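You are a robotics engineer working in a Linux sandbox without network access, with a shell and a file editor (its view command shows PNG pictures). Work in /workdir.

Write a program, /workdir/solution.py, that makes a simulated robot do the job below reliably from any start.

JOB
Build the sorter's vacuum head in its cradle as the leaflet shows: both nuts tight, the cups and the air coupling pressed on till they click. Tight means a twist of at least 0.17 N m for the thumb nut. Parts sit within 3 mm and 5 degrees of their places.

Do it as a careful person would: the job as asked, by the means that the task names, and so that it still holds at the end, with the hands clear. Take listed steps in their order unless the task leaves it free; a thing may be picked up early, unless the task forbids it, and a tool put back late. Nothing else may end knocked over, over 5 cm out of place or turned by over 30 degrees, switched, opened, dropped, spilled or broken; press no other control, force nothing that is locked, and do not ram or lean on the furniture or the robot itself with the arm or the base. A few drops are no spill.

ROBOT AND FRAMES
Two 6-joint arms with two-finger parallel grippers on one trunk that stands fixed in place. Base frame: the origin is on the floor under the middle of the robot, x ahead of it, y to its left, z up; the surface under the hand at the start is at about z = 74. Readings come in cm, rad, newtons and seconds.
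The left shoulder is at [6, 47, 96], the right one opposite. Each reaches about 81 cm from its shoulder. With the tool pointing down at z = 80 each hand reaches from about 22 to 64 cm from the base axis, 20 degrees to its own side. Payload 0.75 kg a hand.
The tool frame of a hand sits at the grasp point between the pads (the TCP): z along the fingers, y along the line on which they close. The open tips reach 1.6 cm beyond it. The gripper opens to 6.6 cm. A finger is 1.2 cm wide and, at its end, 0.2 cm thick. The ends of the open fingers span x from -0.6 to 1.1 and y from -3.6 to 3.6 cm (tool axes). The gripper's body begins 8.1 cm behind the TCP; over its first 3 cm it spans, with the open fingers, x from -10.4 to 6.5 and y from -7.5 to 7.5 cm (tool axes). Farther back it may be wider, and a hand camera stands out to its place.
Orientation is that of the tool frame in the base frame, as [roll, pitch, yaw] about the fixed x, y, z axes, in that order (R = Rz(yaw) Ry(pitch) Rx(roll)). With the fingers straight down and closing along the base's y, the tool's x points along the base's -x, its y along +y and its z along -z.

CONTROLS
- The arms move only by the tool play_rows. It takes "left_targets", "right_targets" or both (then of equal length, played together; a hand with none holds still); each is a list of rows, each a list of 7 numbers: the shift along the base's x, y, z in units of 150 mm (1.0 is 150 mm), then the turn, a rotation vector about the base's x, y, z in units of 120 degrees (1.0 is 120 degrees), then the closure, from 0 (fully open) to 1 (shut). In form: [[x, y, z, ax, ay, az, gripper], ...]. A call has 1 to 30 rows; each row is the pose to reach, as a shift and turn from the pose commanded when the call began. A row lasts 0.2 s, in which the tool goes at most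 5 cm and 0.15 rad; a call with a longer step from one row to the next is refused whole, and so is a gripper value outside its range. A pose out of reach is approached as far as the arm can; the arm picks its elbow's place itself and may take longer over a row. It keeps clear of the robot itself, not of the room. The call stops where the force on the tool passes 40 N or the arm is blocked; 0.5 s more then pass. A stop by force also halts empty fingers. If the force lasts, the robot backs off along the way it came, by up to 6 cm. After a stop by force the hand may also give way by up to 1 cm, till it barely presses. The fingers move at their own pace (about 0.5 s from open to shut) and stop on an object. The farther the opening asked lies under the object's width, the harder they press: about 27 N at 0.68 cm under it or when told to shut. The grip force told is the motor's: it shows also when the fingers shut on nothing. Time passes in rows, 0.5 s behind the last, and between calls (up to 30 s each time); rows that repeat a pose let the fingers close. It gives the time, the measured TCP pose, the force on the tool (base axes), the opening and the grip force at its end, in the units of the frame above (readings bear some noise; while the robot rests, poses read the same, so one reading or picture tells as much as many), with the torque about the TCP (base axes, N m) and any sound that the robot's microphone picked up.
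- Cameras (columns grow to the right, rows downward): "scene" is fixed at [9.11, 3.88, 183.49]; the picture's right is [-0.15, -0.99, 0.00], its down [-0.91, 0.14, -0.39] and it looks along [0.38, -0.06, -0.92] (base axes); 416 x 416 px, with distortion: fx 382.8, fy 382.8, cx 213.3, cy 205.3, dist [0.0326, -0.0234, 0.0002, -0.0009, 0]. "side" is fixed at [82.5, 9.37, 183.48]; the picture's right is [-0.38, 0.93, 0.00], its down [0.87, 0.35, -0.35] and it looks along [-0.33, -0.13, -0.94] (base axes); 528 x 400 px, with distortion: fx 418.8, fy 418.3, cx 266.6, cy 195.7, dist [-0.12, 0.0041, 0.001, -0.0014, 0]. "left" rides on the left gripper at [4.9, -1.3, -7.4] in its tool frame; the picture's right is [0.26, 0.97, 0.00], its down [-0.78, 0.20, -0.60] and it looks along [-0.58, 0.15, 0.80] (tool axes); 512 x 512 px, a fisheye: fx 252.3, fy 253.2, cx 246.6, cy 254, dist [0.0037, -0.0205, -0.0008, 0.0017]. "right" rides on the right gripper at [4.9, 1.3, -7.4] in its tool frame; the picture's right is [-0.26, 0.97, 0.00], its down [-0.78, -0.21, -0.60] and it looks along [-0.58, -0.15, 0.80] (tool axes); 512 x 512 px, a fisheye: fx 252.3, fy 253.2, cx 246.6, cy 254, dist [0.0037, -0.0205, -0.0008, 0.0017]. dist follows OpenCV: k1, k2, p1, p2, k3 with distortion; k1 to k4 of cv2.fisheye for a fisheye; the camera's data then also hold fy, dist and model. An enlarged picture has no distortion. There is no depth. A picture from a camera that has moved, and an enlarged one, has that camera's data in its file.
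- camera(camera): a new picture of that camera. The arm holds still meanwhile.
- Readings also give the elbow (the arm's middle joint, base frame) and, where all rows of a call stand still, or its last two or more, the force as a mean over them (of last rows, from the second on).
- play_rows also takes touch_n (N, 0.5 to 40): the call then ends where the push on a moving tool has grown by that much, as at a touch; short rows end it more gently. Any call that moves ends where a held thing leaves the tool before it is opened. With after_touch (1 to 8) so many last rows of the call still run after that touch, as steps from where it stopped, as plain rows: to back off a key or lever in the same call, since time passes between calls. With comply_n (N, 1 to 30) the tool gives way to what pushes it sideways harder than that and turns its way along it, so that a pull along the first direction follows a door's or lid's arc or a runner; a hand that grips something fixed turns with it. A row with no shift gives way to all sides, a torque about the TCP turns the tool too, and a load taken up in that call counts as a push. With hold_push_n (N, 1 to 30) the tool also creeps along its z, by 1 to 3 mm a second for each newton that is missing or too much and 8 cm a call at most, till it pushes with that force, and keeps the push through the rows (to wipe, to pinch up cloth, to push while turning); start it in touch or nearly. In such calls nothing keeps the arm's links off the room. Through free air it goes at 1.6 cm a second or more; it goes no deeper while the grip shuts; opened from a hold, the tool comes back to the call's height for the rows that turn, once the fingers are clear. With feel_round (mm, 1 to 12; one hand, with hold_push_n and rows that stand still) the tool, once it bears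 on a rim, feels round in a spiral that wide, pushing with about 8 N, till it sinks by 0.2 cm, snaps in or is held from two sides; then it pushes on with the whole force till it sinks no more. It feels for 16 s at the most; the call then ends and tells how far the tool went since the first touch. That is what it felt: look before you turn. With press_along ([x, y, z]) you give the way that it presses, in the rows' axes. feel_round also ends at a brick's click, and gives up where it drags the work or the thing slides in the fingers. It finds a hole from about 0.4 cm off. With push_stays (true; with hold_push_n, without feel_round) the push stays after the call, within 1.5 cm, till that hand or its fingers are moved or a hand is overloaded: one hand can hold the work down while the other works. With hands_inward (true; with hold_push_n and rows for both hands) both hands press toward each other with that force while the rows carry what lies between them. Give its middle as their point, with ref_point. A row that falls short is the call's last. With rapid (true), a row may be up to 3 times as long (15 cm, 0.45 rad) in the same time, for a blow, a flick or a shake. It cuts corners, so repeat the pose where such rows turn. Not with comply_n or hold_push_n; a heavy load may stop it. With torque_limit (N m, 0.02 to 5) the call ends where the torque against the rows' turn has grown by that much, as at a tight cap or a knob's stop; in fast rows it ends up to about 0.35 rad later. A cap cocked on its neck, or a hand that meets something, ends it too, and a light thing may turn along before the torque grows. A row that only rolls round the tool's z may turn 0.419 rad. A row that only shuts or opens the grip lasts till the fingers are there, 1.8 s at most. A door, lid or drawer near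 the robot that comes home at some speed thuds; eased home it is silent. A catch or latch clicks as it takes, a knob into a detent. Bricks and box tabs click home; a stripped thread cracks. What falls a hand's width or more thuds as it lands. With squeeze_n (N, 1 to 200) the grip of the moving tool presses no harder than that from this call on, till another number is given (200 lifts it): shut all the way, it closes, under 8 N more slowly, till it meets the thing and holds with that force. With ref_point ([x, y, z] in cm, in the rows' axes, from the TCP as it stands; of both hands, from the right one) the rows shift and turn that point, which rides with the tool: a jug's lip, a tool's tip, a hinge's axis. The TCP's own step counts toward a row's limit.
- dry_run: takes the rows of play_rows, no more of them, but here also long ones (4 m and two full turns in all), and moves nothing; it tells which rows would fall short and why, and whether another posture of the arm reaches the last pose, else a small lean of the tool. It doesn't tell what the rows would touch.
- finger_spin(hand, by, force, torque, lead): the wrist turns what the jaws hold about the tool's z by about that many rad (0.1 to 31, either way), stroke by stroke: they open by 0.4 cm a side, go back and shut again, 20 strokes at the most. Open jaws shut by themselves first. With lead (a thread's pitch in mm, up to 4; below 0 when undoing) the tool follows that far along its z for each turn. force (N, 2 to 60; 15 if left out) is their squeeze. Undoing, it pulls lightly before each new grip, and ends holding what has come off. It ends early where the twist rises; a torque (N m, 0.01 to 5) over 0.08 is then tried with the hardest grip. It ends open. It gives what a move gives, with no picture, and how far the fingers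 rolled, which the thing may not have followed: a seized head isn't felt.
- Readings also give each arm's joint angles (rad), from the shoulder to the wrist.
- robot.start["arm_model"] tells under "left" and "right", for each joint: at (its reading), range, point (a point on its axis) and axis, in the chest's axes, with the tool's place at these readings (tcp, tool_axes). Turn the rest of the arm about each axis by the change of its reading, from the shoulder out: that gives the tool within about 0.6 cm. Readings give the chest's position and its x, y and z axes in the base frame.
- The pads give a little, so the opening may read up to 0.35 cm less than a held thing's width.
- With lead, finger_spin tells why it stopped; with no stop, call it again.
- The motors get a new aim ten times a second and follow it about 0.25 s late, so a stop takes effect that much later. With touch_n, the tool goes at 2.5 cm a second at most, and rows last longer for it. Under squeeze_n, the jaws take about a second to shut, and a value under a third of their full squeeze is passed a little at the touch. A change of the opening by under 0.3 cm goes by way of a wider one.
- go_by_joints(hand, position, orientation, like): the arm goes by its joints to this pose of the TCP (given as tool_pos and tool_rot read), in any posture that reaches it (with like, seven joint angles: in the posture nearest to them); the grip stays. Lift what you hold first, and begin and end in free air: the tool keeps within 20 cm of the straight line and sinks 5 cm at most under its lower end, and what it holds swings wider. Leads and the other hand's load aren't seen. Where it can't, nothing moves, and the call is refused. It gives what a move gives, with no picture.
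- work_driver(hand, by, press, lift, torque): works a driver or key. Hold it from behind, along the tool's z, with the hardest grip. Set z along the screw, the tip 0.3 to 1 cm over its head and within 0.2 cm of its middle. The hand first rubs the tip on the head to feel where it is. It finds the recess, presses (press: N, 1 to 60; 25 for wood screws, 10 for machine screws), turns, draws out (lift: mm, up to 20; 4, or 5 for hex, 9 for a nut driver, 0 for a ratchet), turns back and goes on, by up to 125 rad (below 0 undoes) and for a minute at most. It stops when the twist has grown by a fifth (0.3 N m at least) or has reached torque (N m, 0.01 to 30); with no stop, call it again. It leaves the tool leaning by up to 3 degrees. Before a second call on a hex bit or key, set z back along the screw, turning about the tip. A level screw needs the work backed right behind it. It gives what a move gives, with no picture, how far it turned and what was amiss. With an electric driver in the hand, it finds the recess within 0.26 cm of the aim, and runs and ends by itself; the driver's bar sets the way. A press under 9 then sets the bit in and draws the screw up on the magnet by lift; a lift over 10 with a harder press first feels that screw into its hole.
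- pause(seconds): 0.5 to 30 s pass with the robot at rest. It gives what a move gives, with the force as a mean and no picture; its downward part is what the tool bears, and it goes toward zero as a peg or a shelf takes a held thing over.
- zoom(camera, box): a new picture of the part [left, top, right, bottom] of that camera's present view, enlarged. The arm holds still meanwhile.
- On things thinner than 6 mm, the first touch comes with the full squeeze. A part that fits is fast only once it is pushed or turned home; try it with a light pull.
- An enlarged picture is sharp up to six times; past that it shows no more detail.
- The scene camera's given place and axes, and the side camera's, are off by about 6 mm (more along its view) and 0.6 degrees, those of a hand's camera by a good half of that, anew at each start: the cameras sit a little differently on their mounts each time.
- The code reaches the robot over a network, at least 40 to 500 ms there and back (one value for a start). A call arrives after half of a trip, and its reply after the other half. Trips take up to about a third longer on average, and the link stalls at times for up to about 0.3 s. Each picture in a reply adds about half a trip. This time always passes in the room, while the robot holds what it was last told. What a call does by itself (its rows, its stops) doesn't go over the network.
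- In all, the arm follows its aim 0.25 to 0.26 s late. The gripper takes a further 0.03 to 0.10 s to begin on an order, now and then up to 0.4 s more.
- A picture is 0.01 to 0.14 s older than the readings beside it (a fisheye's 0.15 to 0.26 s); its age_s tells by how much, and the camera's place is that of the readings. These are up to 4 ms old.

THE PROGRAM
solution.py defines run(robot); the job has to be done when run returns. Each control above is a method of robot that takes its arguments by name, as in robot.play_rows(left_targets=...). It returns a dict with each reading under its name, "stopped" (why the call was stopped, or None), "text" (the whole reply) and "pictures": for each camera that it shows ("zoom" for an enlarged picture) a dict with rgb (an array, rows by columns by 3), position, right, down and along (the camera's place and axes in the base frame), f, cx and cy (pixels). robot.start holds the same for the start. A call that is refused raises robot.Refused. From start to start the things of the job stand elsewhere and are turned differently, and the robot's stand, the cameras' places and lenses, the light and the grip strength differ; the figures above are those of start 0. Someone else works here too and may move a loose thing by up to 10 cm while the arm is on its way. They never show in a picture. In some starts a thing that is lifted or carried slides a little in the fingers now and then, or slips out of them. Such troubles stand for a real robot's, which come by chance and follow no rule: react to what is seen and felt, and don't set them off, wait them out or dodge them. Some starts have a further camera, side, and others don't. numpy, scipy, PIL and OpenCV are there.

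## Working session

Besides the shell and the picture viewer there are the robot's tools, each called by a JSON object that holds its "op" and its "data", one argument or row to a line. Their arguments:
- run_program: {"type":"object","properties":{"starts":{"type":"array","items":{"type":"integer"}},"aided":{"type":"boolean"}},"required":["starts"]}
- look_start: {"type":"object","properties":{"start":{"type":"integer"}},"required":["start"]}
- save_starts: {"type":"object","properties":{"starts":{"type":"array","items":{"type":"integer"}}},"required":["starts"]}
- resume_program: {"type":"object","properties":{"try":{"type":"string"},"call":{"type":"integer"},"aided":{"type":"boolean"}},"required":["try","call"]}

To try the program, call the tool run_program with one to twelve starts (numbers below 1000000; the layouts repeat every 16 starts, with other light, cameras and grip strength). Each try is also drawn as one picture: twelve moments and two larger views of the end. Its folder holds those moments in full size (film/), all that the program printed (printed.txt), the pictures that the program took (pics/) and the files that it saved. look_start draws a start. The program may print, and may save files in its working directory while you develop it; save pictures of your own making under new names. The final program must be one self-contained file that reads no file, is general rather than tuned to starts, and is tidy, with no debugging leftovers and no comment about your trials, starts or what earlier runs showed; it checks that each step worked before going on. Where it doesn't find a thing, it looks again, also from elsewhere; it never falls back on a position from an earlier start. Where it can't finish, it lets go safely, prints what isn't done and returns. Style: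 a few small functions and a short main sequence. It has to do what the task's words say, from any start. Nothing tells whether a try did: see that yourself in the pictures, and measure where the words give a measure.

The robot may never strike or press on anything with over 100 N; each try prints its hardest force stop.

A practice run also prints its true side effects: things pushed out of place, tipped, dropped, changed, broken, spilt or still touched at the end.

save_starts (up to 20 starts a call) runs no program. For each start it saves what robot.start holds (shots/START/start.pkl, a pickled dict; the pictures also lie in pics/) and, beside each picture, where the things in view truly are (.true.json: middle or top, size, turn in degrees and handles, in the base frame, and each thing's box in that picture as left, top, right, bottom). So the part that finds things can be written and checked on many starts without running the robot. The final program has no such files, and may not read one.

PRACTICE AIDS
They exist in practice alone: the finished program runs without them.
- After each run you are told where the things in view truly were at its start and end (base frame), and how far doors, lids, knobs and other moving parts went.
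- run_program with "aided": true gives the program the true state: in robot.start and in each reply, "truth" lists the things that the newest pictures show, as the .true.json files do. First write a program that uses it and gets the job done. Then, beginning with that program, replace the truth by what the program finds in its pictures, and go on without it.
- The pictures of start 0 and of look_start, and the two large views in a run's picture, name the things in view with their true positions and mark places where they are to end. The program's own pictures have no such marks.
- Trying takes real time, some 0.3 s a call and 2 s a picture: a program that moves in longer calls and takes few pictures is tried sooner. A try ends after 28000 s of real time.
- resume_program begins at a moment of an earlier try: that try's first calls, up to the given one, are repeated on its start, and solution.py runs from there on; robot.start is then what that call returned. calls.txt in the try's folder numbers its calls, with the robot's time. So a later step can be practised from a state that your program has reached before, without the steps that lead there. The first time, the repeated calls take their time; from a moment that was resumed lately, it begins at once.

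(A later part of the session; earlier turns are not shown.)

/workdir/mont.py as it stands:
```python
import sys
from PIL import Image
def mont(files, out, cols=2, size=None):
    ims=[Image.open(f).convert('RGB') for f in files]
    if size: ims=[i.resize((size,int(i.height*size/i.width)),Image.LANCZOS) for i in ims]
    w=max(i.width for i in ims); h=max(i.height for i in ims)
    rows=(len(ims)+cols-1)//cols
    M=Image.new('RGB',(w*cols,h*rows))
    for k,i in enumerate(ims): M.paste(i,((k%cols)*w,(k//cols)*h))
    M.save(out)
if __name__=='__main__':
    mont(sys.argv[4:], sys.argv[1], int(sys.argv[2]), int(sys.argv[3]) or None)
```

{"op": "run_program", "data": {
  "starts": [0,1,2]
}}

```text
start 0: the program ran to its end; ended at 546 s after 334 calls; force stops 0; side effects: none; picture: runs/026_start0/film.png
truly, at the start (base frame, cm): manifold block middle [41.1, 28.8, 76.4], turned -159.0 degrees; brass stem middle [63.0, -23.0, 77.3], turned -90.0 degrees; brass stem middle [63.0, -27.5, 77.3], turned -90.0 degrees; brass stem middle [63.0, -32.0, 77.3], turned -90.0 degrees; brass stem middle [63.0, -36.5, 77.3], turned -90.0 degrees; keeper plate middle [63.0, 33.0, 75.8], turned -90.0 degrees; suction cup middle [48.9, -31.8, 75.3], turned -180.0 degrees; suction cup middle [42.6, -8.8, 75.3], turned -57.0 degrees; suction cup middle [68.4, -46.1, 75.3], turned 12.0 degrees; suction cup middle [57.4, -23.7, 75.3], turned 107.0 degrees; thumb nut middle [72.1, -34.2, 75.1], turned 6.0 degrees; thumb nut middle [50.8, 10.0, 75.1], turned 170.0 degrees; air coupling middle [43.0, -30.0, 76.1], turned 42.0 degrees
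truly, at the end (base frame, cm): manifold block middle [58.9, 0.1, 77.6], turned -90.0 degrees; brass stem middle [56.9, 6.9, 78.9], turned -1.0 degrees; brass stem middle [56.9, 2.4, 78.9], turned -40.0 degrees; brass stem middle [62.9, -31.1, 78.9], turned -91.0 degrees; brass stem middle [56.9, -2.2, 78.9], turned -55.0 degrees; keeper plate middle [63.0, 33.0, 75.8], turned -90.0 degrees; suction cup middle [48.9, -31.8, 75.3], turned -180.0 degrees; suction cup middle [42.6, -8.8, 75.3], turned -57.0 degrees; suction cup middle [68.4, -46.1, 75.3], turned 12.0 degrees; suction cup middle [57.4, -23.7, 75.3], turned 107.0 degrees; thumb nut middle [72.1, -34.2, 75.1], turned 6.0 degrees; thumb nut middle [50.8, 10.0, 75.1], turned 170.0 degrees; air coupling middle [61.3, 0.1, 78.8], turned -175.0 degrees
[210 t=392] the stem does not go in
[231 t=411] the stem is not where it was
[252 t=431] the stem is not where it was
[291 t=496] the stem is not where it was
[312 t=517] the stem is not where it was
[333 t=539] the stem is not where it was
[334 t=546] The vacuum head is not finished: a stem could not be brought to its place.

start 1: the program ran to its end; ended at 1557 s after 797 calls; force stops 0; side effects: none; picture: runs/026_start1/film.png
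truly, at the start (base frame, cm): manifold block middle [38.5, 10.1, 76.4], turned -155.0 degrees; brass stem middle [63.0, -23.0, 77.3], turned -90.0 degrees; brass stem middle [63.0, -27.5, 77.3], turned -90.0 degrees; brass stem middle [63.0, -32.0, 77.3], turned -90.0 degrees; brass stem middle [63.0, -36.5, 77.3], turned -90.0 degrees; keeper plate middle [63.0, 33.0, 75.8], turned -90.0 degrees; suction cup middle [67.9, -15.8, 75.3], turned -117.0 degrees; suction cup middle [48.8, -10.1, 75.3], turned -94.0 degrees; suction cup middle [60.0, -47.9, 75.3], turned -33.0 degrees; suction cup middle [72.5, -28.1, 75.3], turned -12.0 degrees; thumb nut middle [41.8, -21.5, 75.1], turned -39.0 degrees; thumb nut middle [42.4, -10.4, 75.1], turned -20.0 degrees; air coupling middle [31.7, -29.0, 76.1], turned 118.0 degrees
truly, at the end (base frame, cm): manifold block middle [59.0, -0.1, 77.6], turned -90.0 degrees; brass stem middle [57.0, -2.4, 78.9], turned 167.0 degrees; brass stem middle [57.0, 2.2, 78.9], turned -163.0 degrees; brass stem middle [59.7, 28.9, 74.5], turned -13.0 degrees; brass stem middle [57.0, 6.8, 78.9], turned -130.0 degrees; keeper plate middle [63.0, 33.0, 75.8], turned -90.0 degrees; suction cup middle [67.9, -15.8, 75.3], turned -117.0 degrees; suction cup middle [48.8, -10.1, 75.3], turned -94.0 degrees; suction cup middle [60.0, -47.9, 75.3], turned -33.0 degrees; suction cup middle [72.5, -28.1, 75.3], turned -12.0 degrees; thumb nut middle [41.8, -21.5, 75.1], turned -39.0 degrees; thumb nut middle [42.4, -10.4, 75.1], turned -20.0 degrees; air coupling middle [61.4, -0.1, 78.8], turned -67.0 degrees
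[154 t=322] the stem is not where it was
[795 t=1547] The vacuum head is not finished: a stem could not be brought to its place.

start 2: the program ran to its end; ended at 724 s after 478 calls; force stops 0; side effects: none; picture: runs/026_start2/film.png
truly, at the start (base frame, cm): manifold block middle [47.0, 9.8, 76.4], turned -110.0 degrees; brass stem middle [63.0, -23.0, 77.3], turned -90.0 degrees; brass stem middle [63.0, -27.5, 77.3], turned -90.0 degrees; brass stem middle [63.0, -32.0, 77.3], turned -90.0 degrees; brass stem middle [63.0, -36.5, 77.3], turned -90.0 degrees; keeper plate middle [63.0, 33.0, 75.8], turned -90.0 degrees; suction cup middle [38.0, -9.0, 75.3], turned -85.0 degrees; suction cup middle [44.8, -44.4, 75.3], turned -17.0 degrees; suction cup middle [38.9, -26.4, 75.3], turned 99.0 degrees; suction cup middle [42.4, -18.0, 75.3], turned 173.0 degrees; thumb nut middle [55.3, -45.4, 75.1], turned 47.0 degrees; thumb nut middle [56.3, -19.9, 75.1], turned -180.0 degrees; air coupling middle [56.2, -25.2, 76.1], turned 108.0 degrees
truly, at the end (base frame, cm): manifold block middle [59.0, 0.1, 77.6], turned -90.0 degrees; brass stem middle [57.0, 7.0, 78.9], turned -11.0 degrees; brass stem middle [54.8, -1.5, 77.9], turned 15.0 degrees; brass stem middle [57.0, 2.3, 78.9], turned -34.0 degrees; brass stem middle [59.6, 1.5, 77.4], turned -130.0 degrees; keeper plate middle [63.0, 33.0, 75.8], turned -90.0 degrees; suction cup middle [38.0, -9.0, 75.3], turned -85.0 degrees; suction cup middle [44.8, -44.4, 75.3], turned -17.0 degrees; suction cup middle [38.9, -26.4, 75.3], turned 99.0 degrees; suction cup middle [42.4, -18.0, 75.3], turned 173.0 degrees; thumb nut middle [55.3, -45.4, 75.1], turned 47.0 degrees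; thumb nut middle [56.3, -19.9, 75.1], turned -180.0 degrees; air coupling middle [61.4, 0.1, 78.8], turned -151.0 degrees
[166 t=293] the stem does not go in
[225 t=375] the fingers missed the stem
[314 t=508] the stem is not where it was
[352 t=553] no way to take the stem to its place
[388 t=607] no way to take the stem to its place
[424 t=660] no way to take the stem to its place
[442 t=660] no way to take the stem to its place
[478 t=724] no way to take the stem to its place
[478 t=724] The vacuum head is not finished: a stem could not be brought to its place.
```

```bash
cd /workdir; sed -n '27,200p' runs/026_start0/log.txt | cut -c1-260
```

```text
  70  118 route coupling [ 42.6 -30.   74. ] right tilt 45 [ 39.  50.  79. -28.  88. 149.] -> [61.46 -0.13 76.7 ] [40. 63. 46. -1. 26.  1.] True 2.9
  74  131 inspect coupling [0.65 -0.24 0.00 | 0.0 -0.1 0.0] 0.08^ 0.88^ 0.17L 0.15L spot 0.74
  78  137 down r [0.11 0.01 0.08 | -0.2 0.0 -0.2] F [-5 -4  1] w 3.19 
  79  138 shut r [0.14 0.00 0.07 | -0.2 -0.0 -0.1] F [-4 -3  3] w 1.66 
  85  151 line_up held 0.82 [-0.01 0.01 0.06 | -0.5 -2.2 -0.0] base 0.86 [0.06 0.10 0.08 | 0.1 -0.0 -0.0]
  87  154 near r [0.21 0.04 0.29 | 0.3 -0.3 0.2] F [2 3 2] w 1.66 
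  88  160 heard snap
  89  161 felt r [0.16 0.05 -0.13 | 1.7 -1.8 1.0] F [-8 -5 -2] w 1.66 went: [-0.1, -0.06, -1.07] / heard: snap / stopped in row 3 (right): SANK
  94  166 seated coupling 0.90 [-0.01 0.00 -0.24 | -2.0 -1.0 -0.1] base 0.84 [0.12 0.09 0.11 | 0.0 0.0 0.1] [0.9  0.55 0.41 0.31 0.34]
  94  166 == done coupling real 187
  94  166 route stem [ 62.6 -23.6  74.4] right tilt 50 [ 37.  60.  57. -57.  64. 104.] -> [57.11  6.8  76.02] [ 46.  66.  43.   9.  22. -11.] True 2.9
  96  172 inspect stem [0.79 0.45 0.01 | 0.1 -0.1 -0.0] 0.51^ 0.97^ 0.42L 0.51L spot 0.56
 100  178 down r [0.15 0.03 0.22 | 0.5 -0.6 0.2] F [0 0 2] w 2.17 
 101  179 shut r [0.21 -0.11 0.16 | 0.0 -0.6 0.2] F [-7 -4  4] w 0.65 
 106  189 line_up held 0.99 [0.15 -0.01 -0.08 | 0.2 -1.8 0.0] base 0.88 [0.10 0.06 0.02 | 0.0 0.0 0.0]
 108  191 near r [0.03 0.06 -0.00 | 0.1 0.0 -0.0] F [-5 -5  2] w 0.65 
 110  195 pushed r [0.28 0.28 -0.10 | 1.2 -0.6 -0.4] F [6 5 0] w 0.68 
 115  200 seated stem 0.91 [0.01 -0.03 0.19 | 2.0 2.1 0.1] base 0.82 [0.12 0.14 0.05 | 0.0 -0.0 -0.1] [0.91 0.91 0.71 0.7  0.64 0.64 0.55]
 115  200 == done stem real 220
 115  200 route stem [ 62.6 -28.2  74.4] right tilt 35 [ 25.  45.  81. -40.  31.  66.] -> [57.08  2.2  76.02] [45. 65. 37. -4. 43.  7.] True 2.3
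 117  206 inspect stem [0.54 0.66 0.01 | 0.0 -0.1 -0.0] 0.37^ 0.94^ 0.23L 0.32L spot 0.66
 121  212 down r [-0.09 0.11 -0.24 | 0.0 0.2 0.2] F [-4 -1  2] w 2.11 
 122  213 shut r [-0.10 0.09 -0.36 | -0.1 0.3 0.2] F [-4 -2  2] w 0.68 
 127  221 line_up held 1.00 [0.12 0.01 0.04 | -0.1 -1.1 -0.0] base 0.89 [0.16 0.16 0.08 | 0.0 -0.0 -0.1]
 129  224 near r [-0.01 -0.02 -0.28 | -0.3 -0.0 0.0] F [0 0 1] w 0.68 
 131  227 pushed r [0.14 0.09 -0.06 | 0.2 -0.5 0.1] F [4 4 1] w 0.68 
 136  232 seated stem 0.94 [0.05 -0.07 0.22 | 1.5 1.2 0.0] base 0.90 [0.16 0.21 0.08 | -0.0 -0.0 -0.0] [0.94 0.93 0.93 0.65 0.6  0.49 0.5 ]
 136  232 == done stem real 259
 136  232 route stem [ 62.5 -37.4  74.4] right tilt 25 [10. 41. 84.  0. 30. -1.] -> [57.05 -2.4  76.01] [41. 63. 36. -1. 55.  2.] True 1.9
 138  238 inspect stem [0.74 0.93 0.02 | 0.0 -0.0 -0.0] 0.35^ 0.93^ 0.23L 0.36L spot 0.70
 142  243 down r [-0.10 0.07 -0.06 | 0.0 0.3 -0.1] F [-1 -1  2] w 2.15 
 143  244 shut r [-0.04 -0.02 -0.07 | -0.0 0.1 -0.1] F [-4 -1  3] w 0.68 
 148  252 line_up held 0.92 [0.07 0.00 -0.13 | 0.2 -2.2 0.0] base 0.91 [0.14 0.10 -0.05 | -0.0 -0.0 -0.0]
 150  255 near r [0.04 -0.24 -0.31 | -0.2 0.2 -0.1] F [-10  -7   1] w 0.68 
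 152  259 pushed r [0.19 0.11 0.35 | 0.5 -0.6 0.0] F [-10 -10   0] w 0.68 
 157  265 seated stem 0.93 [0.06 -0.11 0.36 | 1.3 1.1 0.0] base 0.91 [0.19 0.21 0.10 | -0.0 -0.0 -0.0] [0.91 0.93 0.91 0.78 0.63 0.54 0.52]
 157  265 route stem [ 63.5 -32.7  74.4] right tilt 25 [15. 44. 78. -4. 33.  7.] -> [57.05 -2.4  76.01] [41. 63. 36. -1. 55.  2.] True 2.0
 159  270 inspect stem [-0.31 0.70 0.02 | 0.1 -0.0 -0.0] 0.39^ 0.99^ 0.36L 0.82L spot 0.68
 163  275 down r [-0.12 0.06 -0.06 | -0.0 0.2 0.0] F [1 0 3] w 2.15 
 164  276 shut r [-0.13 0.04 -0.10 | 0.2 0.2 -0.0] F [2 0 3] w 0.68 
 169  284 line_up held 0.84 [0.09 -0.03 -0.04 | -0.3 -2.0 -0.0] base 0.85 [0.17 0.15 0.07 | -0.0 -0.0 -0.0]
 171  286 near r [0.57 -0.71 -0.30 | -0.2 -0.3 -0.8] F [9 2 7] w 0.68 
 173  290 pushed r [0.75 -0.66 1.66 | 0.3 -0.6 -0.8] F [ 0 -3  0] w 0.68 
 175  309 felt r [1.16 -0.50 1.57 | 2.0 -2.0 -0.3] F [-4 -7 -1] w 0.68 went: [0.23, 0.16, -0.09]
 177  313 pushed r [1.56 -0.32 1.55 | 3.1 -3.2 -0.2] F [ 2 -3  1] w 0.68 
 181  316 line_up held 0.84 [-0.25 0.02 0.24 | -0.3 1.2 -0.0] base 0.89 [0.20 0.16 0.08 | -0.0 -0.0 -0.0]
 183  319 near r [-0.65 0.68 -0.15 | 0.5 -0.1 1.1] F [-3  1  1] w 0.68 
 185  322 pushed r [-0.57 0.97 1.81 | 1.8 -1.0 1.0] F [10 11 -1] w 0.68 
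 187  342 felt r [-0.14 1.51 1.74 | 3.9 -3.9 0.1] F [10 10 -2] w 0.68 went: [0.17, 0.25, -0.05]
 189  346 pushed r [0.51 1.70 1.74 | 5.9 -6.3 0.0] F [ 5  6 -2] w 0.68 
 193  349 line_up held 0.74 [-0.08 0.03 -0.13 | -0.3 0.2 0.0] base 0.86 [-0.04 -0.02 -0.05 | -0.0 -0.0 0.0]
 195  352 near r [0.64 -0.56 -0.10 | -0.0 0.1 -0.6] F [-10 -12   3] w 0.68 
 197  356 pushed r [0.90 -0.26 2.30 | 1.1 -0.7 -0.4] F [-8 -7 -2] w 0.68 
 199  374 felt r [0.55 1.59 2.29 | 3.8 -2.7 1.5] F [-7 -6 -1] w 0.68 went: [-0.04, 0.41, -0.54]
 201  378 pushed r [0.35 2.78 2.03 | 5.7 -4.1 2.0] F [-6 -5 -1] w 0.68 
 206  387 put r [0.44 0.93 1.35 | 0.8 -1.7 0.5] F [-6  0 17] w 0.68 
 210  392 !! the stem does not go in
 229  398 found keeper [63.5 33.  75.6] 0.94 up 1.0 yaw 90
 229  398 found stem [ 62.4 -32.2  74.4] 0.72 up 1.0 yaw 0
 229  398 found stem [57.8 -2.6 74.4] 0.53 up 1.0 yaw 0
 229  398 found cup [42.5 -8.9 74. ] 0.94 up 1.0 yaw 0
 229  398 found cup [ 48.6 -31.9  74. ] 0.93 up 1.0 yaw 0
 229  398 found cup [ 57.3 -23.8  74. ] 0.92 up 1.0 yaw 0
 229  398 found cup [ 68.2 -46.4  74. ] 0.93 up 1.0 yaw 0
 229  398 found nut [51. 10. 74.] 0.86 up 1.0 yaw 0
 229  398 found nut [ 72.1 -34.5  74. ] 0.92 up 1.0 yaw 0
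 229  398 route stem [ 62.4 -32.2  74.4] right tilt 25 [16. 43. 81. -4. 32.  9.] -> [57.05 -2.4  76.01] [41. 63. 36. -1. 55.  2.] True 2.0
 231  411 inspect stem [1.59 1.25 -0.00 | 0.1 0.0 0.0] 0.25^ 0.41^ 0.37L 0.15L spot 0.47
 231  411 !! the stem is not where it was
 250  417 found keeper [63.5 33.  75.6] 0.94 up 1.0 yaw 90
 250  417 found stem [ 62.4 -32.2  74.4] 0.71 up 1.0 yaw 0
 250  417 found stem [57.8 -2.6 74.4] 0.53 up 1.0 yaw 0
 250  417 found cup [42.5 -8.9 74. ] 0.94 up 1.0 yaw 0
 250  417 found cup [ 48.6 -31.9  74. ] 0.94 up 1.0 yaw 0
 250  417 found cup [ 57.3 -23.8  74. ] 0.92 up 1.0 yaw 0
 250  417 found cup [ 68.2 -46.4  74. ] 0.93 up 1.0 yaw 0
 250  417 found nut [51. 10. 74.] 0.87 up 1.0 yaw 0
 250  417 found nut [ 72.1 -34.5  74. ] 0.91 up 1.0 yaw 0
 250  417 route stem [ 62.4 -32.2  74.4] right tilt 25 [16. 43. 81. -4. 32.  9.] -> [57.05 -2.4  76.01] [41. 63. 36. -1. 55.  2.] True 2.0
 252  431 inspect stem [1.61 1.22 -0.00 | 0.0 0.0 0.0] 0.19^ 0.47^ 0.38L 0.22L spot 0.47
 252  431 !! the stem is not where it was
 271  437 found keeper [63.5 33.  75.6] 0.94 up 1.0 yaw 90
 271  437 found stem [ 62.4 -32.2  74.4] 0.73 up 1.0 yaw 0
 271  437 found stem [57.8 -2.6 74.4] 0.53 up 1.0 yaw 0
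 271  437 found cup [42.5 -8.9 74. ] 0.94 up 1.0 yaw 0
 271  437 found cup [ 48.6 -31.9  74. ] 0.93 up 1.0 yaw 0
 271  437 found cup [ 57.3 -23.8  74. ] 0.92 up 1.0 yaw 0
 271  437 found cup [ 68.2 -46.4  74. ] 0.93 up 1.0 yaw 0
 271  437 found nut [51. 10. 74.] 0.87 up 1.0 yaw 0
 271  437 found nut [ 71.8 -34.4  74. ] 0.88 up 1.0 yaw 0
 289  477 found keeper [63.5 33.  75.6] 0.94 up 1.0 yaw 90
 289  477 found stem [ 62.4 -32.2  74.4] 0.73 up 1.0 yaw 0
 289  477 found stem [57.8 -2.6 74.4] 0.53 up 1.0 yaw 0
 289  477 found cup [42.5 -8.9 74. ] 0.94 up 1.0 yaw 0
 289  477 found cup [ 48.6 -31.9  74. ] 0.93 up 1.0 yaw 0
 289  477 found cup [ 57.3 -23.8  74. ] 0.92 up 1.0 yaw 0
 289  477 found cup [ 68.2 -46.4  74. ] 0.93 up 1.0 yaw 0
 289  477 found nut [51. 10. 74.] 0.87 up 1.0 yaw 0
 289  477 found nut [ 71.8 -34.4  74. ] 0.88 up 1.0 yaw 0
 289  477 route stem [ 62.4 -32.2  74.4] right tilt 25 [16. 43. 81. -4. 32.  9.] -> [57.05 -2.4  76.01] [41. 63. 36. -1. 55.  2.] True 2.0
 291  496 inspect stem [1.72 1.27 -0.00 | 0.0 0.0 0.0] 0.20^ 0.46^ 0.32L 0.15L spot 0.47
 291  496 !! the stem is not where it was
 310  502 found keeper [63.5 33.  75.6] 0.94 up 1.0 yaw 90
 310  502 found stem [ 62.4 -32.2  74.4] 0.72 up 1.0 yaw 0
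 310  502 found stem [57.8 -2.6 74.4] 0.52 up 1.0 yaw 0
 310  502 found cup [42.5 -8.9 74. ] 0.94 up 1.0 yaw 0
 310  502 found cup [ 48.6 -31.9  74. ] 0.93 up 1.0 yaw 0
 310  502 found cup [ 57.3 -23.8  74. ] 0.91 up 1.0 yaw 0
 310  502 found cup [ 68.2 -46.4  74. ] 0.93 up 1.0 yaw 0
 310  502 found nut [51. 10. 74.] 0.87 up 1.0 yaw 0
 310  502 found nut [ 72.1 -34.5  74. ] 0.91 up 1.0 yaw 0
 310  502 route stem [ 62.4 -32.2  74.4] right tilt 25 [16. 43. 81. -4. 32.  9.] -> [57.05 -2.4  76.01] [41. 63. 36. -1. 55.  2.] True 2.0
 312  517 inspect stem [1.73 1.26 -0.00 | 0.0 0.0 0.0] 0.27^ 0.49^ 0.33L 0.17L spot 0.46
 312  517 !! the stem is not where it was
 331  524 found keeper [63.5 33.  75.6] 0.95 up 1.0 yaw 90
 331  524 found stem [ 62.4 -32.2  74.4] 0.73 up 1.0 yaw 0
 331  524 found stem [57.8 -2.6 74.4] 0.52 up 1.0 yaw 0
 331  524 found cup [42.5 -8.9 74. ] 0.94 up 1.0 yaw 0
 331  524 found cup [ 48.6 -31.9  74. ] 0.94 up 1.0 yaw 0
 331  524 found cup [ 57.3 -23.8  74. ] 0.92 up 1.0 yaw 0
 331  524 found cup [ 68.2 -46.4  74. ] 0.93 up 1.0 yaw 0
 331  524 found nut [51. 10. 74.] 0.87 up 1.0 yaw 0
 331  524 found nut [ 71.8 -34.4  74. ] 0.88 up 1.0 yaw 0
 331  524 route stem [ 62.4 -32.2  74.4] right tilt 25 [16. 43. 81. -4. 32.  9.] -> [57.05 -2.4  76.01] [41. 63. 36. -1. 55.  2.] True 2.0
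 333  539 inspect stem [1.61 1.24 -0.00 | 0.1 0.0 -0.0] 0.23^ 0.43^ 0.33L 0.17L spot 0.48
 333  539 !! the stem is not where it was
 334  546 !! The vacuum head is not finished: a stem could not be brought to its place.
 334  546 times {'go_by_joints': (22, 30), 'play_rows': (160, 423), 'zoom': (119, 96), 'camera': (33, 41)} real 646 cpu 57
```

```bash
cd /workdir && grep -v ' found ' runs/026_start1/log.txt | sed -n '5,75p' | cut -c1-230
```

```text
  49   86 route block [37.25 12.75 74.  ] left tilt 40 [-33.  54.  70. -33.  82. -44.] -> [56.8   0.49 75.32] [ -33.   67.   39.  -39.   52. -103.] True 4.1
  51  107 inspect block [0.19 -0.43 -0.02 | -0.0 0.0 0.9] 0.94^ spot 0.00
  55  114 down l [0.04 -0.04 0.03 | -0.1 0.2 0.1] F [-7  4  4] w 4.99 
  56  116 shut l [0.11 -0.13 -0.01 | -0.3 -0.1 0.3] F [-8  6  4] w 3.56 
  61  125 line_up held 0.93 [-0.03 -0.06 -0.09 | -0.4 0.1 0.0] base 0.99 [-0.02 -0.00 -0.03 | -0.0 0.0 -0.3]
  63  128 near l [-0.18 0.18 -0.42 | 0.4 0.6 0.1] F [-12   8  -2] w 3.56 
  65  133 pushed l [0.08 -0.05 -0.00 | -0.7 -0.2 -0.1] F [-5  3 -4] w 3.56 
  70  138 seated block 0.95 [0.04 -0.06 0.04 | -0.0 0.0 -0.0] base 0.98 [0.01 -0.02 0.01 | -0.0 -0.0 -0.2] [0.95 0.95 0.92 0.92 0.91]
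  70  138 == done block real 156
  70  138 route coupling [ 31.5 -28.2  74. ] right tilt 45 [34. 46. 90.  3. 90.  3.] -> [61.15  0.45 76.65] [  43.   64.   45.  -20.   28. -153.] True 2.9
  74  153 inspect coupling [0.23 -0.45 -0.02 | -0.2 0.0 0.0] 0.62^ 0.58^ 0.00L 0.01L spot 0.64
  78  160 down r [0.23 0.06 0.02 | 0.4 -0.5 0.1] F [-1  0  2] w 3.19 
  79  161 shut r [0.22 0.05 -0.02 | 0.4 -0.4 0.2] F [-3  0  3] w 1.67 
  85  177 line_up held 0.89 [-0.08 -0.05 -0.27 | 1.4 0.4 -0.0] base 0.72 [-0.12 0.02 -0.01 | -0.0 -0.0 0.1]
  87  180 near r [-0.15 -0.14 -0.27 | -0.3 0.8 -0.2] F [-5 -6  1] w 1.67 
  88  184 heard snap
  89  185 felt r [0.11 0.08 -0.29 | 0.1 -0.6 0.6] F [ 2  3 -2] w 1.67 went: [0.13, 0.11, -0.12] / heard: snap / stopped in row 3 (right): SANK
  94  191 seated coupling 0.77 [-0.02 0.01 -0.13 | 0.1 0.0 0.1] base 0.81 [-0.04 0.09 -0.03 | -0.0 0.0 -0.1] [0.77 0.76 0.77 0.55 0.28]
  94  191 == done coupling real 205
  94  191 route stem [ 62.5 -36.5  74.4] right tilt 50 [  -5.   63.   51.   51.   79. -112.] -> [56.73  7.34 76.  ] [ 46.  66.  41.   8.  23. -10.] True 3.0
  97  201 inspect stem [0.40 0.17 0.00 | -0.0 -0.0 -0.0] 0.28^ 0.77^ -0.12L -0.18L spot 0.52
 101  208 down r [0.16 0.01 0.25 | 0.2 -0.6 0.2] F [-4  1  3] w 2.11 
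 102  209 shut r [0.15 0.00 0.17 | 0.2 -0.6 0.1] F [-5  0  3] w 0.65 
 107  220 line_up held 0.98 [0.34 -0.01 0.06 | -0.3 1.1 -0.0] base 0.85 [0.08 0.07 0.01 | -0.0 -0.0 -0.1]
 109  223 near r [-0.04 -0.06 -0.29 | -0.1 0.5 -0.1] F [-6 -7  4] w 0.65 
 111  228 pushed r [0.18 0.09 0.03 | 0.3 0.3 -0.3] F [-3 -3  0] w 0.65 
 116  234 seated stem 0.95 [-0.01 0.01 0.12 | 1.8 1.5 0.2] base 0.84 [0.07 0.07 0.01 | -0.0 -0.0 -0.2] [0.95 0.94 0.67 0.65 0.65 0.6  0.61]
 116  234 == done stem real 252
 116  234 route stem [ 62.5 -31.9  74.4] right tilt 40 [   2.   59.   53.   43.   72. -104.] -> [56.74  2.74 76.  ] [ 43.  62.  46.   8.  33. -12.] True 2.5
 118  241 inspect stem [0.48 0.50 0.02 | -0.0 -0.1 -0.0] 0.76^ 0.90^ -0.13L -0.22L spot 0.65
 122  247 down r [-0.29 0.12 -0.22 | 0.1 0.8 0.2] F [-6 -1  3] w 2.11 
 123  249 shut r [-0.07 0.08 -0.19 | 0.2 -0.0 0.4] F [-6  0  2] w 0.65 
 128  259 line_up held 0.96 [0.02 -0.01 0.06 | -0.0 -2.5 -0.0] base 0.87 [0.08 0.05 0.04 | -0.0 -0.0 -0.2]
 130  262 near r [0.29 -0.05 0.11 | -0.0 -0.1 -0.3] F [ -9 -10   2] w 0.65 
 132  267 pushed r [0.39 0.43 0.90 | 0.8 -0.6 -0.3] F [-6 -6 -1] w 0.68 
 134  280 felt r [0.87 0.94 1.03 | 3.4 -3.0 -1.0] F [-5 -6  1] w 0.68 went: [-0.02, -0.03, -0.52] / stopped in row 3 (right): SANK
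 136  284 pushed r [1.39 1.36 0.58 | 5.3 -4.4 -2.0] F [-6 -6 -1] w 0.68 
 140  289 line_up held 0.58 [0.06 -0.07 0.10 | -0.0 1.8 -0.0] base 0.85 [0.14 0.13 0.04 | -0.1 -0.0 0.0]
 142  292 near r [0.07 -0.16 -0.51 | -0.3 0.4 -0.1] F [-4 -4  1] w 0.68 
 144  297 pushed r [0.32 0.14 0.16 | 0.9 -0.6 -0.4] F [-4 -3 -1] w 0.47 
 149  303 seated stem 0.53 [0.19 -0.08 0.36 | 2.5 -1.8 -0.0] base 0.88 [0.12 0.14 0.03 | -0.0 -0.0 0.0] [0.48 0.53 0.52 0.38 0.4  0.32 0.37]
 149  303 route stem [56.66  2.55 76.36] left tilt 28 [-46.  63.  37.  18.  58. -43.] -> [56.74  2.74 76.  ] [-44.  65.  33.  12.  59. -28.] True 2.1
 154  322 inspect stem [-0.02 0.16 -0.01 | -0.0 -0.0 -0.0] 0.31^ 0.07^ 0.00L 0.01L spot 0.36
 154  322 !! the stem is not where it was
 174  332 route stem [ 62.5 -27.4  74.4] right tilt 35 [ 14.  44.  83.  36.  25. -55.] -> [56.74  2.74 76.  ] [43. 66. 34.  6. 45. -9.] True 2.5
 176  353 inspect stem [0.54 0.46 0.01 | -0.1 -0.1 -0.0] 0.84^ 0.84^ 0.22L 0.17L spot 0.83
 180  360 down r [-0.05 0.05 -0.11 | 0.2 0.3 0.2] F [-2  0  3] w 2.11 
 181  361 shut r [0.00 0.02 -0.19 | 0.0 0.0 0.0] F [0 0 2] w 0.68 
 186  370 line_up held 0.98 [-0.01 0.00 -0.08 | 0.0 -1.0 -0.0] base 0.86 [0.15 0.15 0.03 | -0.1 -0.0 0.0]
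 188  374 near r [0.26 0.22 0.53 | 1.0 -1.0 -0.1] F [7 7 9] w 0.68 
 190  378 pushed r [0.47 0.28 2.53 | 1.5 -1.8 -0.2] F [9 9 0] w 0.68 
 192  398 felt r [0.79 0.39 2.40 | 4.1 -4.5 0.3] F [ 7  7 -2] w 0.68 went: [-0.08, -0.19, -0.12]
 194  402 pushed r [1.60 0.41 1.48 | 5.7 -6.5 -0.4] F [-4 -3 -2] w 0.68 
 198  407 line_up held 0.80 [-0.26 0.03 0.21 | -0.6 1.0 -0.0] base 0.87 [0.13 0.15 0.05 | -0.1 -0.0 0.1]
 200  410 near r [0.06 0.39 0.57 | 1.0 -0.6 -0.0] F [ 6  7 10] w 0.68 
 202  415 pushed r [0.13 0.36 2.61 | 1.0 -0.8 -0.0] F [-2 -2  0] w 0.68 
 204  428 felt r [0.45 -0.34 1.71 | 2.2 -2.0 -0.9] F [-1 -1 -1] w 0.68 went: [0.0, -0.88, -0.87] / stopped in row 3 (right): SANK
 206  432 pushed r [1.00 -0.01 1.62 | 3.6 -3.9 -1.0] F [-4 -5  0] w 0.68 
 210  437 line_up held 0.96 [-0.04 -0.03 0.15 | 0.3 1.9 -0.0] base 0.87 [0.13 0.14 0.04 | -0.1 -0.0 0.0]
 212  440 near r [-0.04 -0.02 -0.34 | -0.0 0.1 -0.2] F [-4 -5  2] w 0.68 
 214  444 pushed r [0.05 0.07 0.01 | 0.2 -0.1 -0.4] F [-5 -5  1] w 0.68 
 219  452 seated stem 0.92 [0.08 -0.05 0.28 | 2.4 1.4 -0.1] base 0.87 [0.13 0.15 0.02 | -0.0 -0.0 0.1] [0.92 0.92 0.79 0.68 0.6  0.55 0.54]
 219  452 route stem [56.69  2.66 76.28] left tilt 27 [-45.  64.  35.  15.  58. -30.] -> [56.74  2.74 76.  ] [-44.  65.  33.  12.  59. -28.] True 2.1
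 224  471 inspect stem [0.19 0.28 0.02 | -0.5 0.1 -0.0] 0.79^ 0.63^ -0.13L 0.04L spot 0.26
 228  477 down l [0.17 0.13 0.03 | 0.0 -0.1 0.3] F [ 2 -2  2] w 2.2 
 229  478 shut l [0.06 -0.09 -0.21 | 0.1 -0.4 -0.1] F [  8 -10   5] w 0.68 
 234  484 line_up held 0.98 [0.17 -0.02 -0.28 | -0.1 -0.4 0.0] base 0.91 [0.08 0.13 0.02 | 0.0 -0.1 -0.2]
 236  488 near l [-0.12 0.05 -0.67 | 0.5 0.4 -0.2] F [ 14 -13  -2] w 0.68 
 238  492 pushed l [0.11 -0.11 0.26 | -0.5 -1.0 -0.5] F [ 13 -12  -4] w 0.68 
 243  498 seated stem 0.92 [0.00 -0.12 0.44 | 2.4 -0.4 -0.0] base 0.92 [0.20 0.09 0.06 | 0.0 -0.0 0.0] [0.92 0.91 0.92 0.74 0.74 0.59 0.59]
 243  498 route stem [56.63  2.74 76.44] left tilt 27 [-46.  65.  34.  18.  60. -42.] -> [56.74  2.74 76.  ] [-44.  65.  33.  12.  59. -28.] True 2.1
```

```bash
cd /workdir && grep -v ' found \(cup\|nut\|keeper\)' runs/026_start2/log.txt | sed -n '12,110p' | cut -c1-230
```

```text
  50   84 inspect block [0.72 0.12 -0.03 | 0.0 -0.0 1.2] 0.93^ spot 0.00
  54   89 down l [0.08 0.01 0.05 | 0.0 0.1 0.0] F [-5  2  2] w 4.99 
  55   90 shut l [0.14 -0.03 0.04 | -0.0 -0.1 0.1] F [-7  3  4] w 3.59 
  60   96 line_up held 0.78 [-0.03 0.00 0.06 | 0.0 -0.2 -0.3] base 0.93 [0.17 0.09 0.16 | -0.0 -0.0 0.1]
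  62   98 near l [-0.01 -0.06 0.06 | 0.1 0.0 -0.1] F [-12   8  -1] w 3.59 
  64  102 pushed l [0.05 0.01 -0.07 | -0.3 0.2 -0.2] F [ 1 -1 -5] w 3.59 
  69  106 seated block 0.95 [0.03 -0.06 0.04 | 0.2 -0.2 -0.0] base 0.99 [0.13 0.09 0.08 | -0.0 -0.0 0.1] [0.95 0.95 0.95 0.94 0.74]
  69  106 == done block real 132
  69  106 route coupling [ 56.2 -25.3  74. ] right tilt 45 [ 39.  59.  60. -46.  76. 117.] -> [61.44 -0.23 76.66] [40. 63. 45. -1. 26.  1.] True 2.9
  73  120 inspect coupling [0.24 -0.16 -0.06 | -0.0 -0.1 0.0] 0.86^ 0.82^ 0.20L 0.16L spot 0.76
  77  125 down r [0.17 0.07 0.31 | 0.2 -0.5 0.1] F [-2 -2  3] w 3.2 
  78  126 shut r [0.18 0.08 0.29 | 0.2 -0.7 -0.0] F [-4 -2  3] w 1.66 
  83  136 line_up held 0.87 [0.16 0.03 -0.09 | 0.1 -2.0 -0.0] base 0.89 [0.00 -0.24 -0.03 | 0.1 0.0 -0.1]
  85  138 near r [0.19 0.11 0.45 | 0.5 -0.4 0.2] F [-4 -2  2] w 1.66 
  86  144 heard snap
  87  145 felt r [0.17 0.15 -0.17 | 2.1 -2.4 1.0] F [-3 -2 -3] w 1.66 went: [-0.17, -0.07, -1.13] / heard: snap / stopped in row 3 (right): SANK
  92  150 seated coupling 0.92 [-0.07 0.07 -0.21 | -1.1 -0.2 0.1] base 0.93 [0.19 -0.11 -0.00 | 0.0 0.0 -0.1] [0.92 0.68 0.44 0.45 0.27]
  92  150 == done coupling real 178
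  92  150 route stem [ 63.1 -23.2  74.4] right tilt 50 [ 37.  62.  54. -56.  64. 103.] -> [57.04  6.67 75.98] [ 48.  66.  43. -17.  23.  21.] True 2.8
  94  155 inspect stem [-0.32 0.05 -0.01 | -0.0 0.0 0.0] 0.95^ 0.93^ 0.46L 0.60L spot 0.72
  98  160 down r [0.03 0.23 0.30 | 0.3 -0.7 -0.1] F [-1 -1  2] w 2.16 
  99  161 shut r [0.04 0.13 0.23 | -0.1 -0.5 -0.1] F [-8 -5  5] w 0.68 
 104  170 line_up held 0.97 [0.49 0.04 -0.04 | 0.2 0.9 -0.0] base 0.89 [0.16 -0.04 -0.01 | 0.1 -0.0 -0.1]
 106  172 near r [-0.09 -0.14 -0.25 | 0.0 -0.0 -0.2] F [-2 -3  4] w 0.68 
 108  176 pushed r [-0.01 0.05 0.06 | 0.4 -0.8 0.1] F [-2 -3  0] w 0.68 
 113  180 seated stem 0.91 [-0.03 -0.01 0.07 | 1.0 1.4 -0.0] base 0.90 [0.13 -0.06 0.04 | 0.0 -0.0 0.0] [0.91 0.88 0.7  0.63 0.61 0.49 0.49]
 113  180 == done stem real 208
 113  180 route stem [ 63.  -27.9  74.4] right tilt 35 [ 25.  45.  80. -39.  31.  65.] -> [57.04  2.07 75.99] [45. 65. 37. -4. 43.  7.] True 2.3
 115  185 inspect stem [-0.02 -0.08 0.00 | 0.0 -0.1 -0.0] 0.92^ 0.89^ 0.29L 0.27L spot 0.79
 119  190 down r [-0.02 -0.22 0.02 | 0.0 -0.2 -0.5] F [2 1 2] w 2.11 
 120  191 shut r [-0.11 0.05 -0.04 | 0.1 -0.1 -0.0] F [-1  1  2] w 0.68 
 125  199 line_up held 0.95 [0.33 0.07 -0.04 | 0.1 -6.7 0.0] base 0.90 [0.11 -0.07 0.03 | 0.1 0.0 0.1]
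 127  201 near r [-0.44 -1.09 -0.33 | -0.4 -0.2 -0.0] F [ 4  3 16] w 0.68 
 129  205 pushed r [-0.63 -1.26 1.67 | -1.1 0.6 -0.3] F [-4 -5  9] w 0.68 
 131  215 felt r [-1.56 -1.26 1.56 | -1.9 0.7 0.3] F [-10  -8  12] w 0.68 right hand out of reach, approached as far as the arm can: row 3 (row 3: joint 2 at its end (1 is at the shoulder); short by 0.0 cm and 0.0 rad) / went: [-0
 133  219 pushed r [-1.50 -1.14 1.59 | -2.8 0.9 -0.3] F [-8 -8 12] w 0.68 
 137  222 line_up held 0.94 [0.29 -0.02 0.16 | 0.0 -2.8 0.0] base 0.89 [0.13 -0.01 -0.00 | 0.0 0.0 0.2]
 139  224 near r [-1.69 -1.31 -0.48 | -0.7 0.6 0.8] F [ 4  5 16] w 0.7 
 141  228 pushed r [-2.05 -2.20 1.73 | -2.6 2.6 0.4] F [-18 -17   6] w 0.68 
 143  246 felt r [-2.34 -2.44 1.32 | -3.8 3.2 0.6] F [1 1 9] w 0.68 right hand out of reach, approached as far as the arm can: row 3 (row 3: joint 2 at its end (1 is at the shoulder); short by 0.0 cm and 0.0 rad) / went: [-0.1, 0.
 145  249 pushed r [-2.76 -3.37 1.39 | -5.7 5.3 0.3] F [-16 -15   6] w 0.68 
 149  252 line_up held 0.60 [0.25 0.02 0.12 | -0.1 0.3 0.0] base 0.91 [0.12 -0.02 -0.01 | 0.0 0.0 0.1]
 151  255 near r [-1.17 -1.52 -0.89 | -0.9 0.9 0.4] F [ 5  3 15] w 0.68 
 153  258 pushed r [-1.39 -1.67 1.09 | -1.4 1.4 0.5] F [ 2  0 10] w 0.68 
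 155  276 felt r [-1.62 -2.41 0.95 | -2.8 3.4 -1.9] F [-5 -4 10] w 0.68 right hand out of reach, approached as far as the arm can: row 3 (row 3: joint 2 at its end (1 is at the shoulder); short by 0.0 cm and 0.0 rad) / went: [0.05
 157  280 pushed r [-2.07 -2.77 0.83 | -3.8 4.8 -2.0] F [ 4  3 13] w 0.68 
 162  288 put r [0.51 -0.57 0.09 | -0.2 -0.5 -0.8] F [-1 -1 16] w 0.68 
 166  293 !! the stem does not go in
 185  298 found stem [ 63.54 -29.03  74.69] 0.64 up -0.1 yaw -15
 185  298 found stem [ 63.2 -36.6  74.4] 0.63 up 1.0 yaw 0
 185  298 found stem [ 63.  -32.2  74.4] 0.59 up 1.0 yaw 0
 185  298 route stem [ 63.  -32.2  74.4] right tilt 35 [ 20.  43.  85. -40.  27.  63.] -> [57.04  2.07 75.99] [45. 65. 37. -4. 43.  7.] True 2.3
 187  310 inspect stem [-0.02 -0.14 0.00 | 0.1 -0.1 -0.0] 0.89^ 0.86^ 0.28L 0.28L spot 0.78
 191  315 down r [0.00 -0.03 0.13 | -0.1 -0.1 -0.0] F [3 1 2] w 2.18 
 192  316 shut r [-0.01 -0.03 0.08 | 0.0 -0.1 0.0] F [-2  0  4] w 0.68 
 197  324 line_up held 0.95 [0.22 0.05 -0.10 | -0.3 -3.7 0.0] base 0.91 [0.06 -0.13 -0.13 | 0.0 0.0 0.1]
 199  327 near r [0.19 -0.23 -0.01 | -0.3 0.2 -0.0] F [-12 -11   2] w 0.68 
 201  330 pushed r [0.49 0.43 3.07 | 1.4 -1.5 0.2] F [-13 -13   4] w 0.68 
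 203  349 felt r [0.83 0.89 2.73 | 2.7 -3.2 -2.5] F [0 0 1] w 0.68 right hand out of reach, approached as far as the arm can: row 3 (row 3: joint 2 at its end (1 is at the shoulder); short by 0.0 cm and 0.0 rad) / went: [0.12, 0.2
 205  353 pushed r [1.37 1.48 3.44 | 4.5 -5.3 -2.3] F [0 0 2] w 0.68 
 209  356 line_up held 0.88 [-0.02 -0.04 0.02 | -0.4 0.4 0.0] base 0.93 [0.27 0.02 0.00 | 0.0 -0.0 0.0]
 211  358 near r [-0.09 -0.10 -0.33 | -0.1 0.5 -0.0] F [-2 -1  8] w 0.68 
 213  362 pushed r [-0.20 -0.25 -0.04 | -0.4 0.7 0.2] F [-9 -8  4] w 0.68 
 218  366 seated stem 0.96 [0.05 -0.06 0.28 | 3.1 2.4 0.1] base 0.91 [0.14 -0.09 0.05 | 0.1 -0.0 -0.1] [0.95 0.96 0.62 0.65 0.56 0.5  0.34]
 218  366 route stem [56.97  2.02 76.27] right tilt 39 [45. 60. 48. -6. 34.  9.] -> [57.04  2.07 75.99] [45. 65. 37. -4. 43.  7.] True 2.2
 220  369 inspect stem [-0.20 -0.43 -0.03 | -0.1 -0.1 -0.0] 0.68^ 0.52^ -0.19L -0.33L spot 0.84
 224  374 down r [-0.25 -0.11 -0.69 | -0.5 0.7 0.3] F [-8 -7  1] w 2.18 
 225  375 shut r [-0.16 -0.18 -0.67 | -0.9 0.3 0.3] F [-10 -10   2] w 0.0 
 225  375 !! the fingers missed the stem
 248  387 found stem [ 63.54 -29.03  74.69] 0.64 up -0.1 yaw -15
 248  387 found stem [ 62.9 -36.7  74.4] 0.63 up 1.0 yaw 0
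 248  387 found stem [57.5  2.3 74.4] 0.40 up 1.0 yaw 0
 266  422 found stem [ 63.54 -29.03  74.69] 0.64 up -0.1 yaw -15
 266  422 found stem [ 63.2 -36.9  74.4] 0.58 up 1.0 yaw 0
 266  422 found stem [57.5  2.3 74.4] 0.40 up 1.0 yaw 0
 266  422 route stem [ 63.2 -36.9  74.4] right tilt 35 [ 17.  42.  86. -44.  30.  71.] -> [57.04  2.07 75.99] [45. 65. 37. -4. 43.  7.] True 2.3
 268  438 inspect stem [-0.17 0.18 -0.00 | 0.1 -0.1 -0.0] 0.86^ 0.83^ 0.31L 0.38L spot 0.76
 272  443 down r [-0.04 -0.03 0.04 | 0.3 -0.2 0.2] F [2 0 2] w 2.21 
 273  444 shut r [0.02 -0.16 0.05 | 0.0 -0.4 0.2] F [1 0 3] w 0.65 
 278  452 line_up held 0.93 [-0.10 0.02 -0.13 | -0.5 1.7 0.0] base 0.87 [0.25 -0.04 -0.03 | 0.0 -0.0 -0.1]
 280  454 near r [0.69 0.58 1.90 | 2.1 -2.1 -0.1] F [-10  -7  28] w 0.7 
 282  458 pushed r [-0.35 0.59 3.83 | 0.5 0.8 -0.2] F [ 0  3 16] w 0.68 
 284  464 felt r [0.65 -1.21 -0.07 | -1.1 2.6 -1.8] F [-6 -4 18] w 0.68 went: [0.88, -1.83, -3.76] / stopped in row 3 (right): SANK
 289  468 seated stem 0.92 [0.07 -0.04 0.25 | 1.9 2.0 0.1] base 0.87 [0.04 -0.04 0.04 | 0.0 -0.0 -0.1] [0.87 0.92 0.81 0.59 0.55 0.54 0.53]
 289  468 == done stem real 548
 289  468 route stem [ 63.54 -29.03  74.69] right tilt 38 [ 29.  47.  89. -61.  29. -85.] -> [57.04 -2.53 76.  ] [ 53.  61.  55. -66.  46.  94.] True 3.1
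 292  476 inspect stem [-0.07 -0.38 0.00 | 0.2 -0.0 -3.9] 0.63L 0.21^ 0.63L 0.15L spot 0.58
 296  480 down r [0.08 0.00 0.14 | -0.2 -0.2 -0.0] F [-5 -4  3] w 2.18 
 297  481 shut r [0.12 0.01 0.09 | -0.3 -0.2 -0.1] F [-7 -4  4] w 0.68 
 303  493 line_up held 0.51 [0.01 -0.01 0.11 | 0.3 0.1 0.0] base 0.84 [-0.03 -0.08 -0.07 | 0.0 -0.0 -0.1]
 305  495 near r [0.04 0.09 0.33 | 0.2 -0.3 -0.1] F [-1 -1  2] w 0.68 
 307  499 pushed r [-0.90 0.68 -0.97 | -0.4 -0.1 0.8] F [ 6  7 -4] w 0.68 
 312  504 seated stem 0.48 [-0.02 -0.05 0.38 | -0.1 0.0 0.1] base 0.84 [0.04 -0.07 -0.03 | 0.0 -0.0 -0.1] [0.43 0.48 0.32 0.35 0.23 0.4  0.34]
 312  504 route stem [56.99 -2.51 76.38] right tilt 25 [41. 63. 36. -1. 56.  2.] -> [57.04 -2.53 76.  ] [41. 64. 36. -1. 55.  2.] True 2.0
 314  508 inspect stem [-0.89 1.04 -1.98 | 0.0 0.2 89.9] 0.24^ 0.31^ -0.03L -0.06L spot 0.46
 314  508 !! the stem is not where it was
 334  516 found stem [53.06 -1.73 74.69] 0.54 up -0.1 yaw -165
 334  516 found stem [57.    0.49 74.69] 0.42 up -0.1 yaw -150
 352  553 found stem [53.06 -1.73 74.69] 0.54 up -0.1 yaw -165
```

```bash
cd /workdir && python mont.py pics/a.png 3 512 runs/026_start0/o0106_lineup.jpg runs/026_start0/o0115_seated.jpg runs/026_start0/o0157_seated.jpg runs/026_start2/o0125_lineup.jpg runs/026_start1/o0128_lineup.jpg runs/026_start1/o0140_lineup.jpg
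```

```text
(no output)
```

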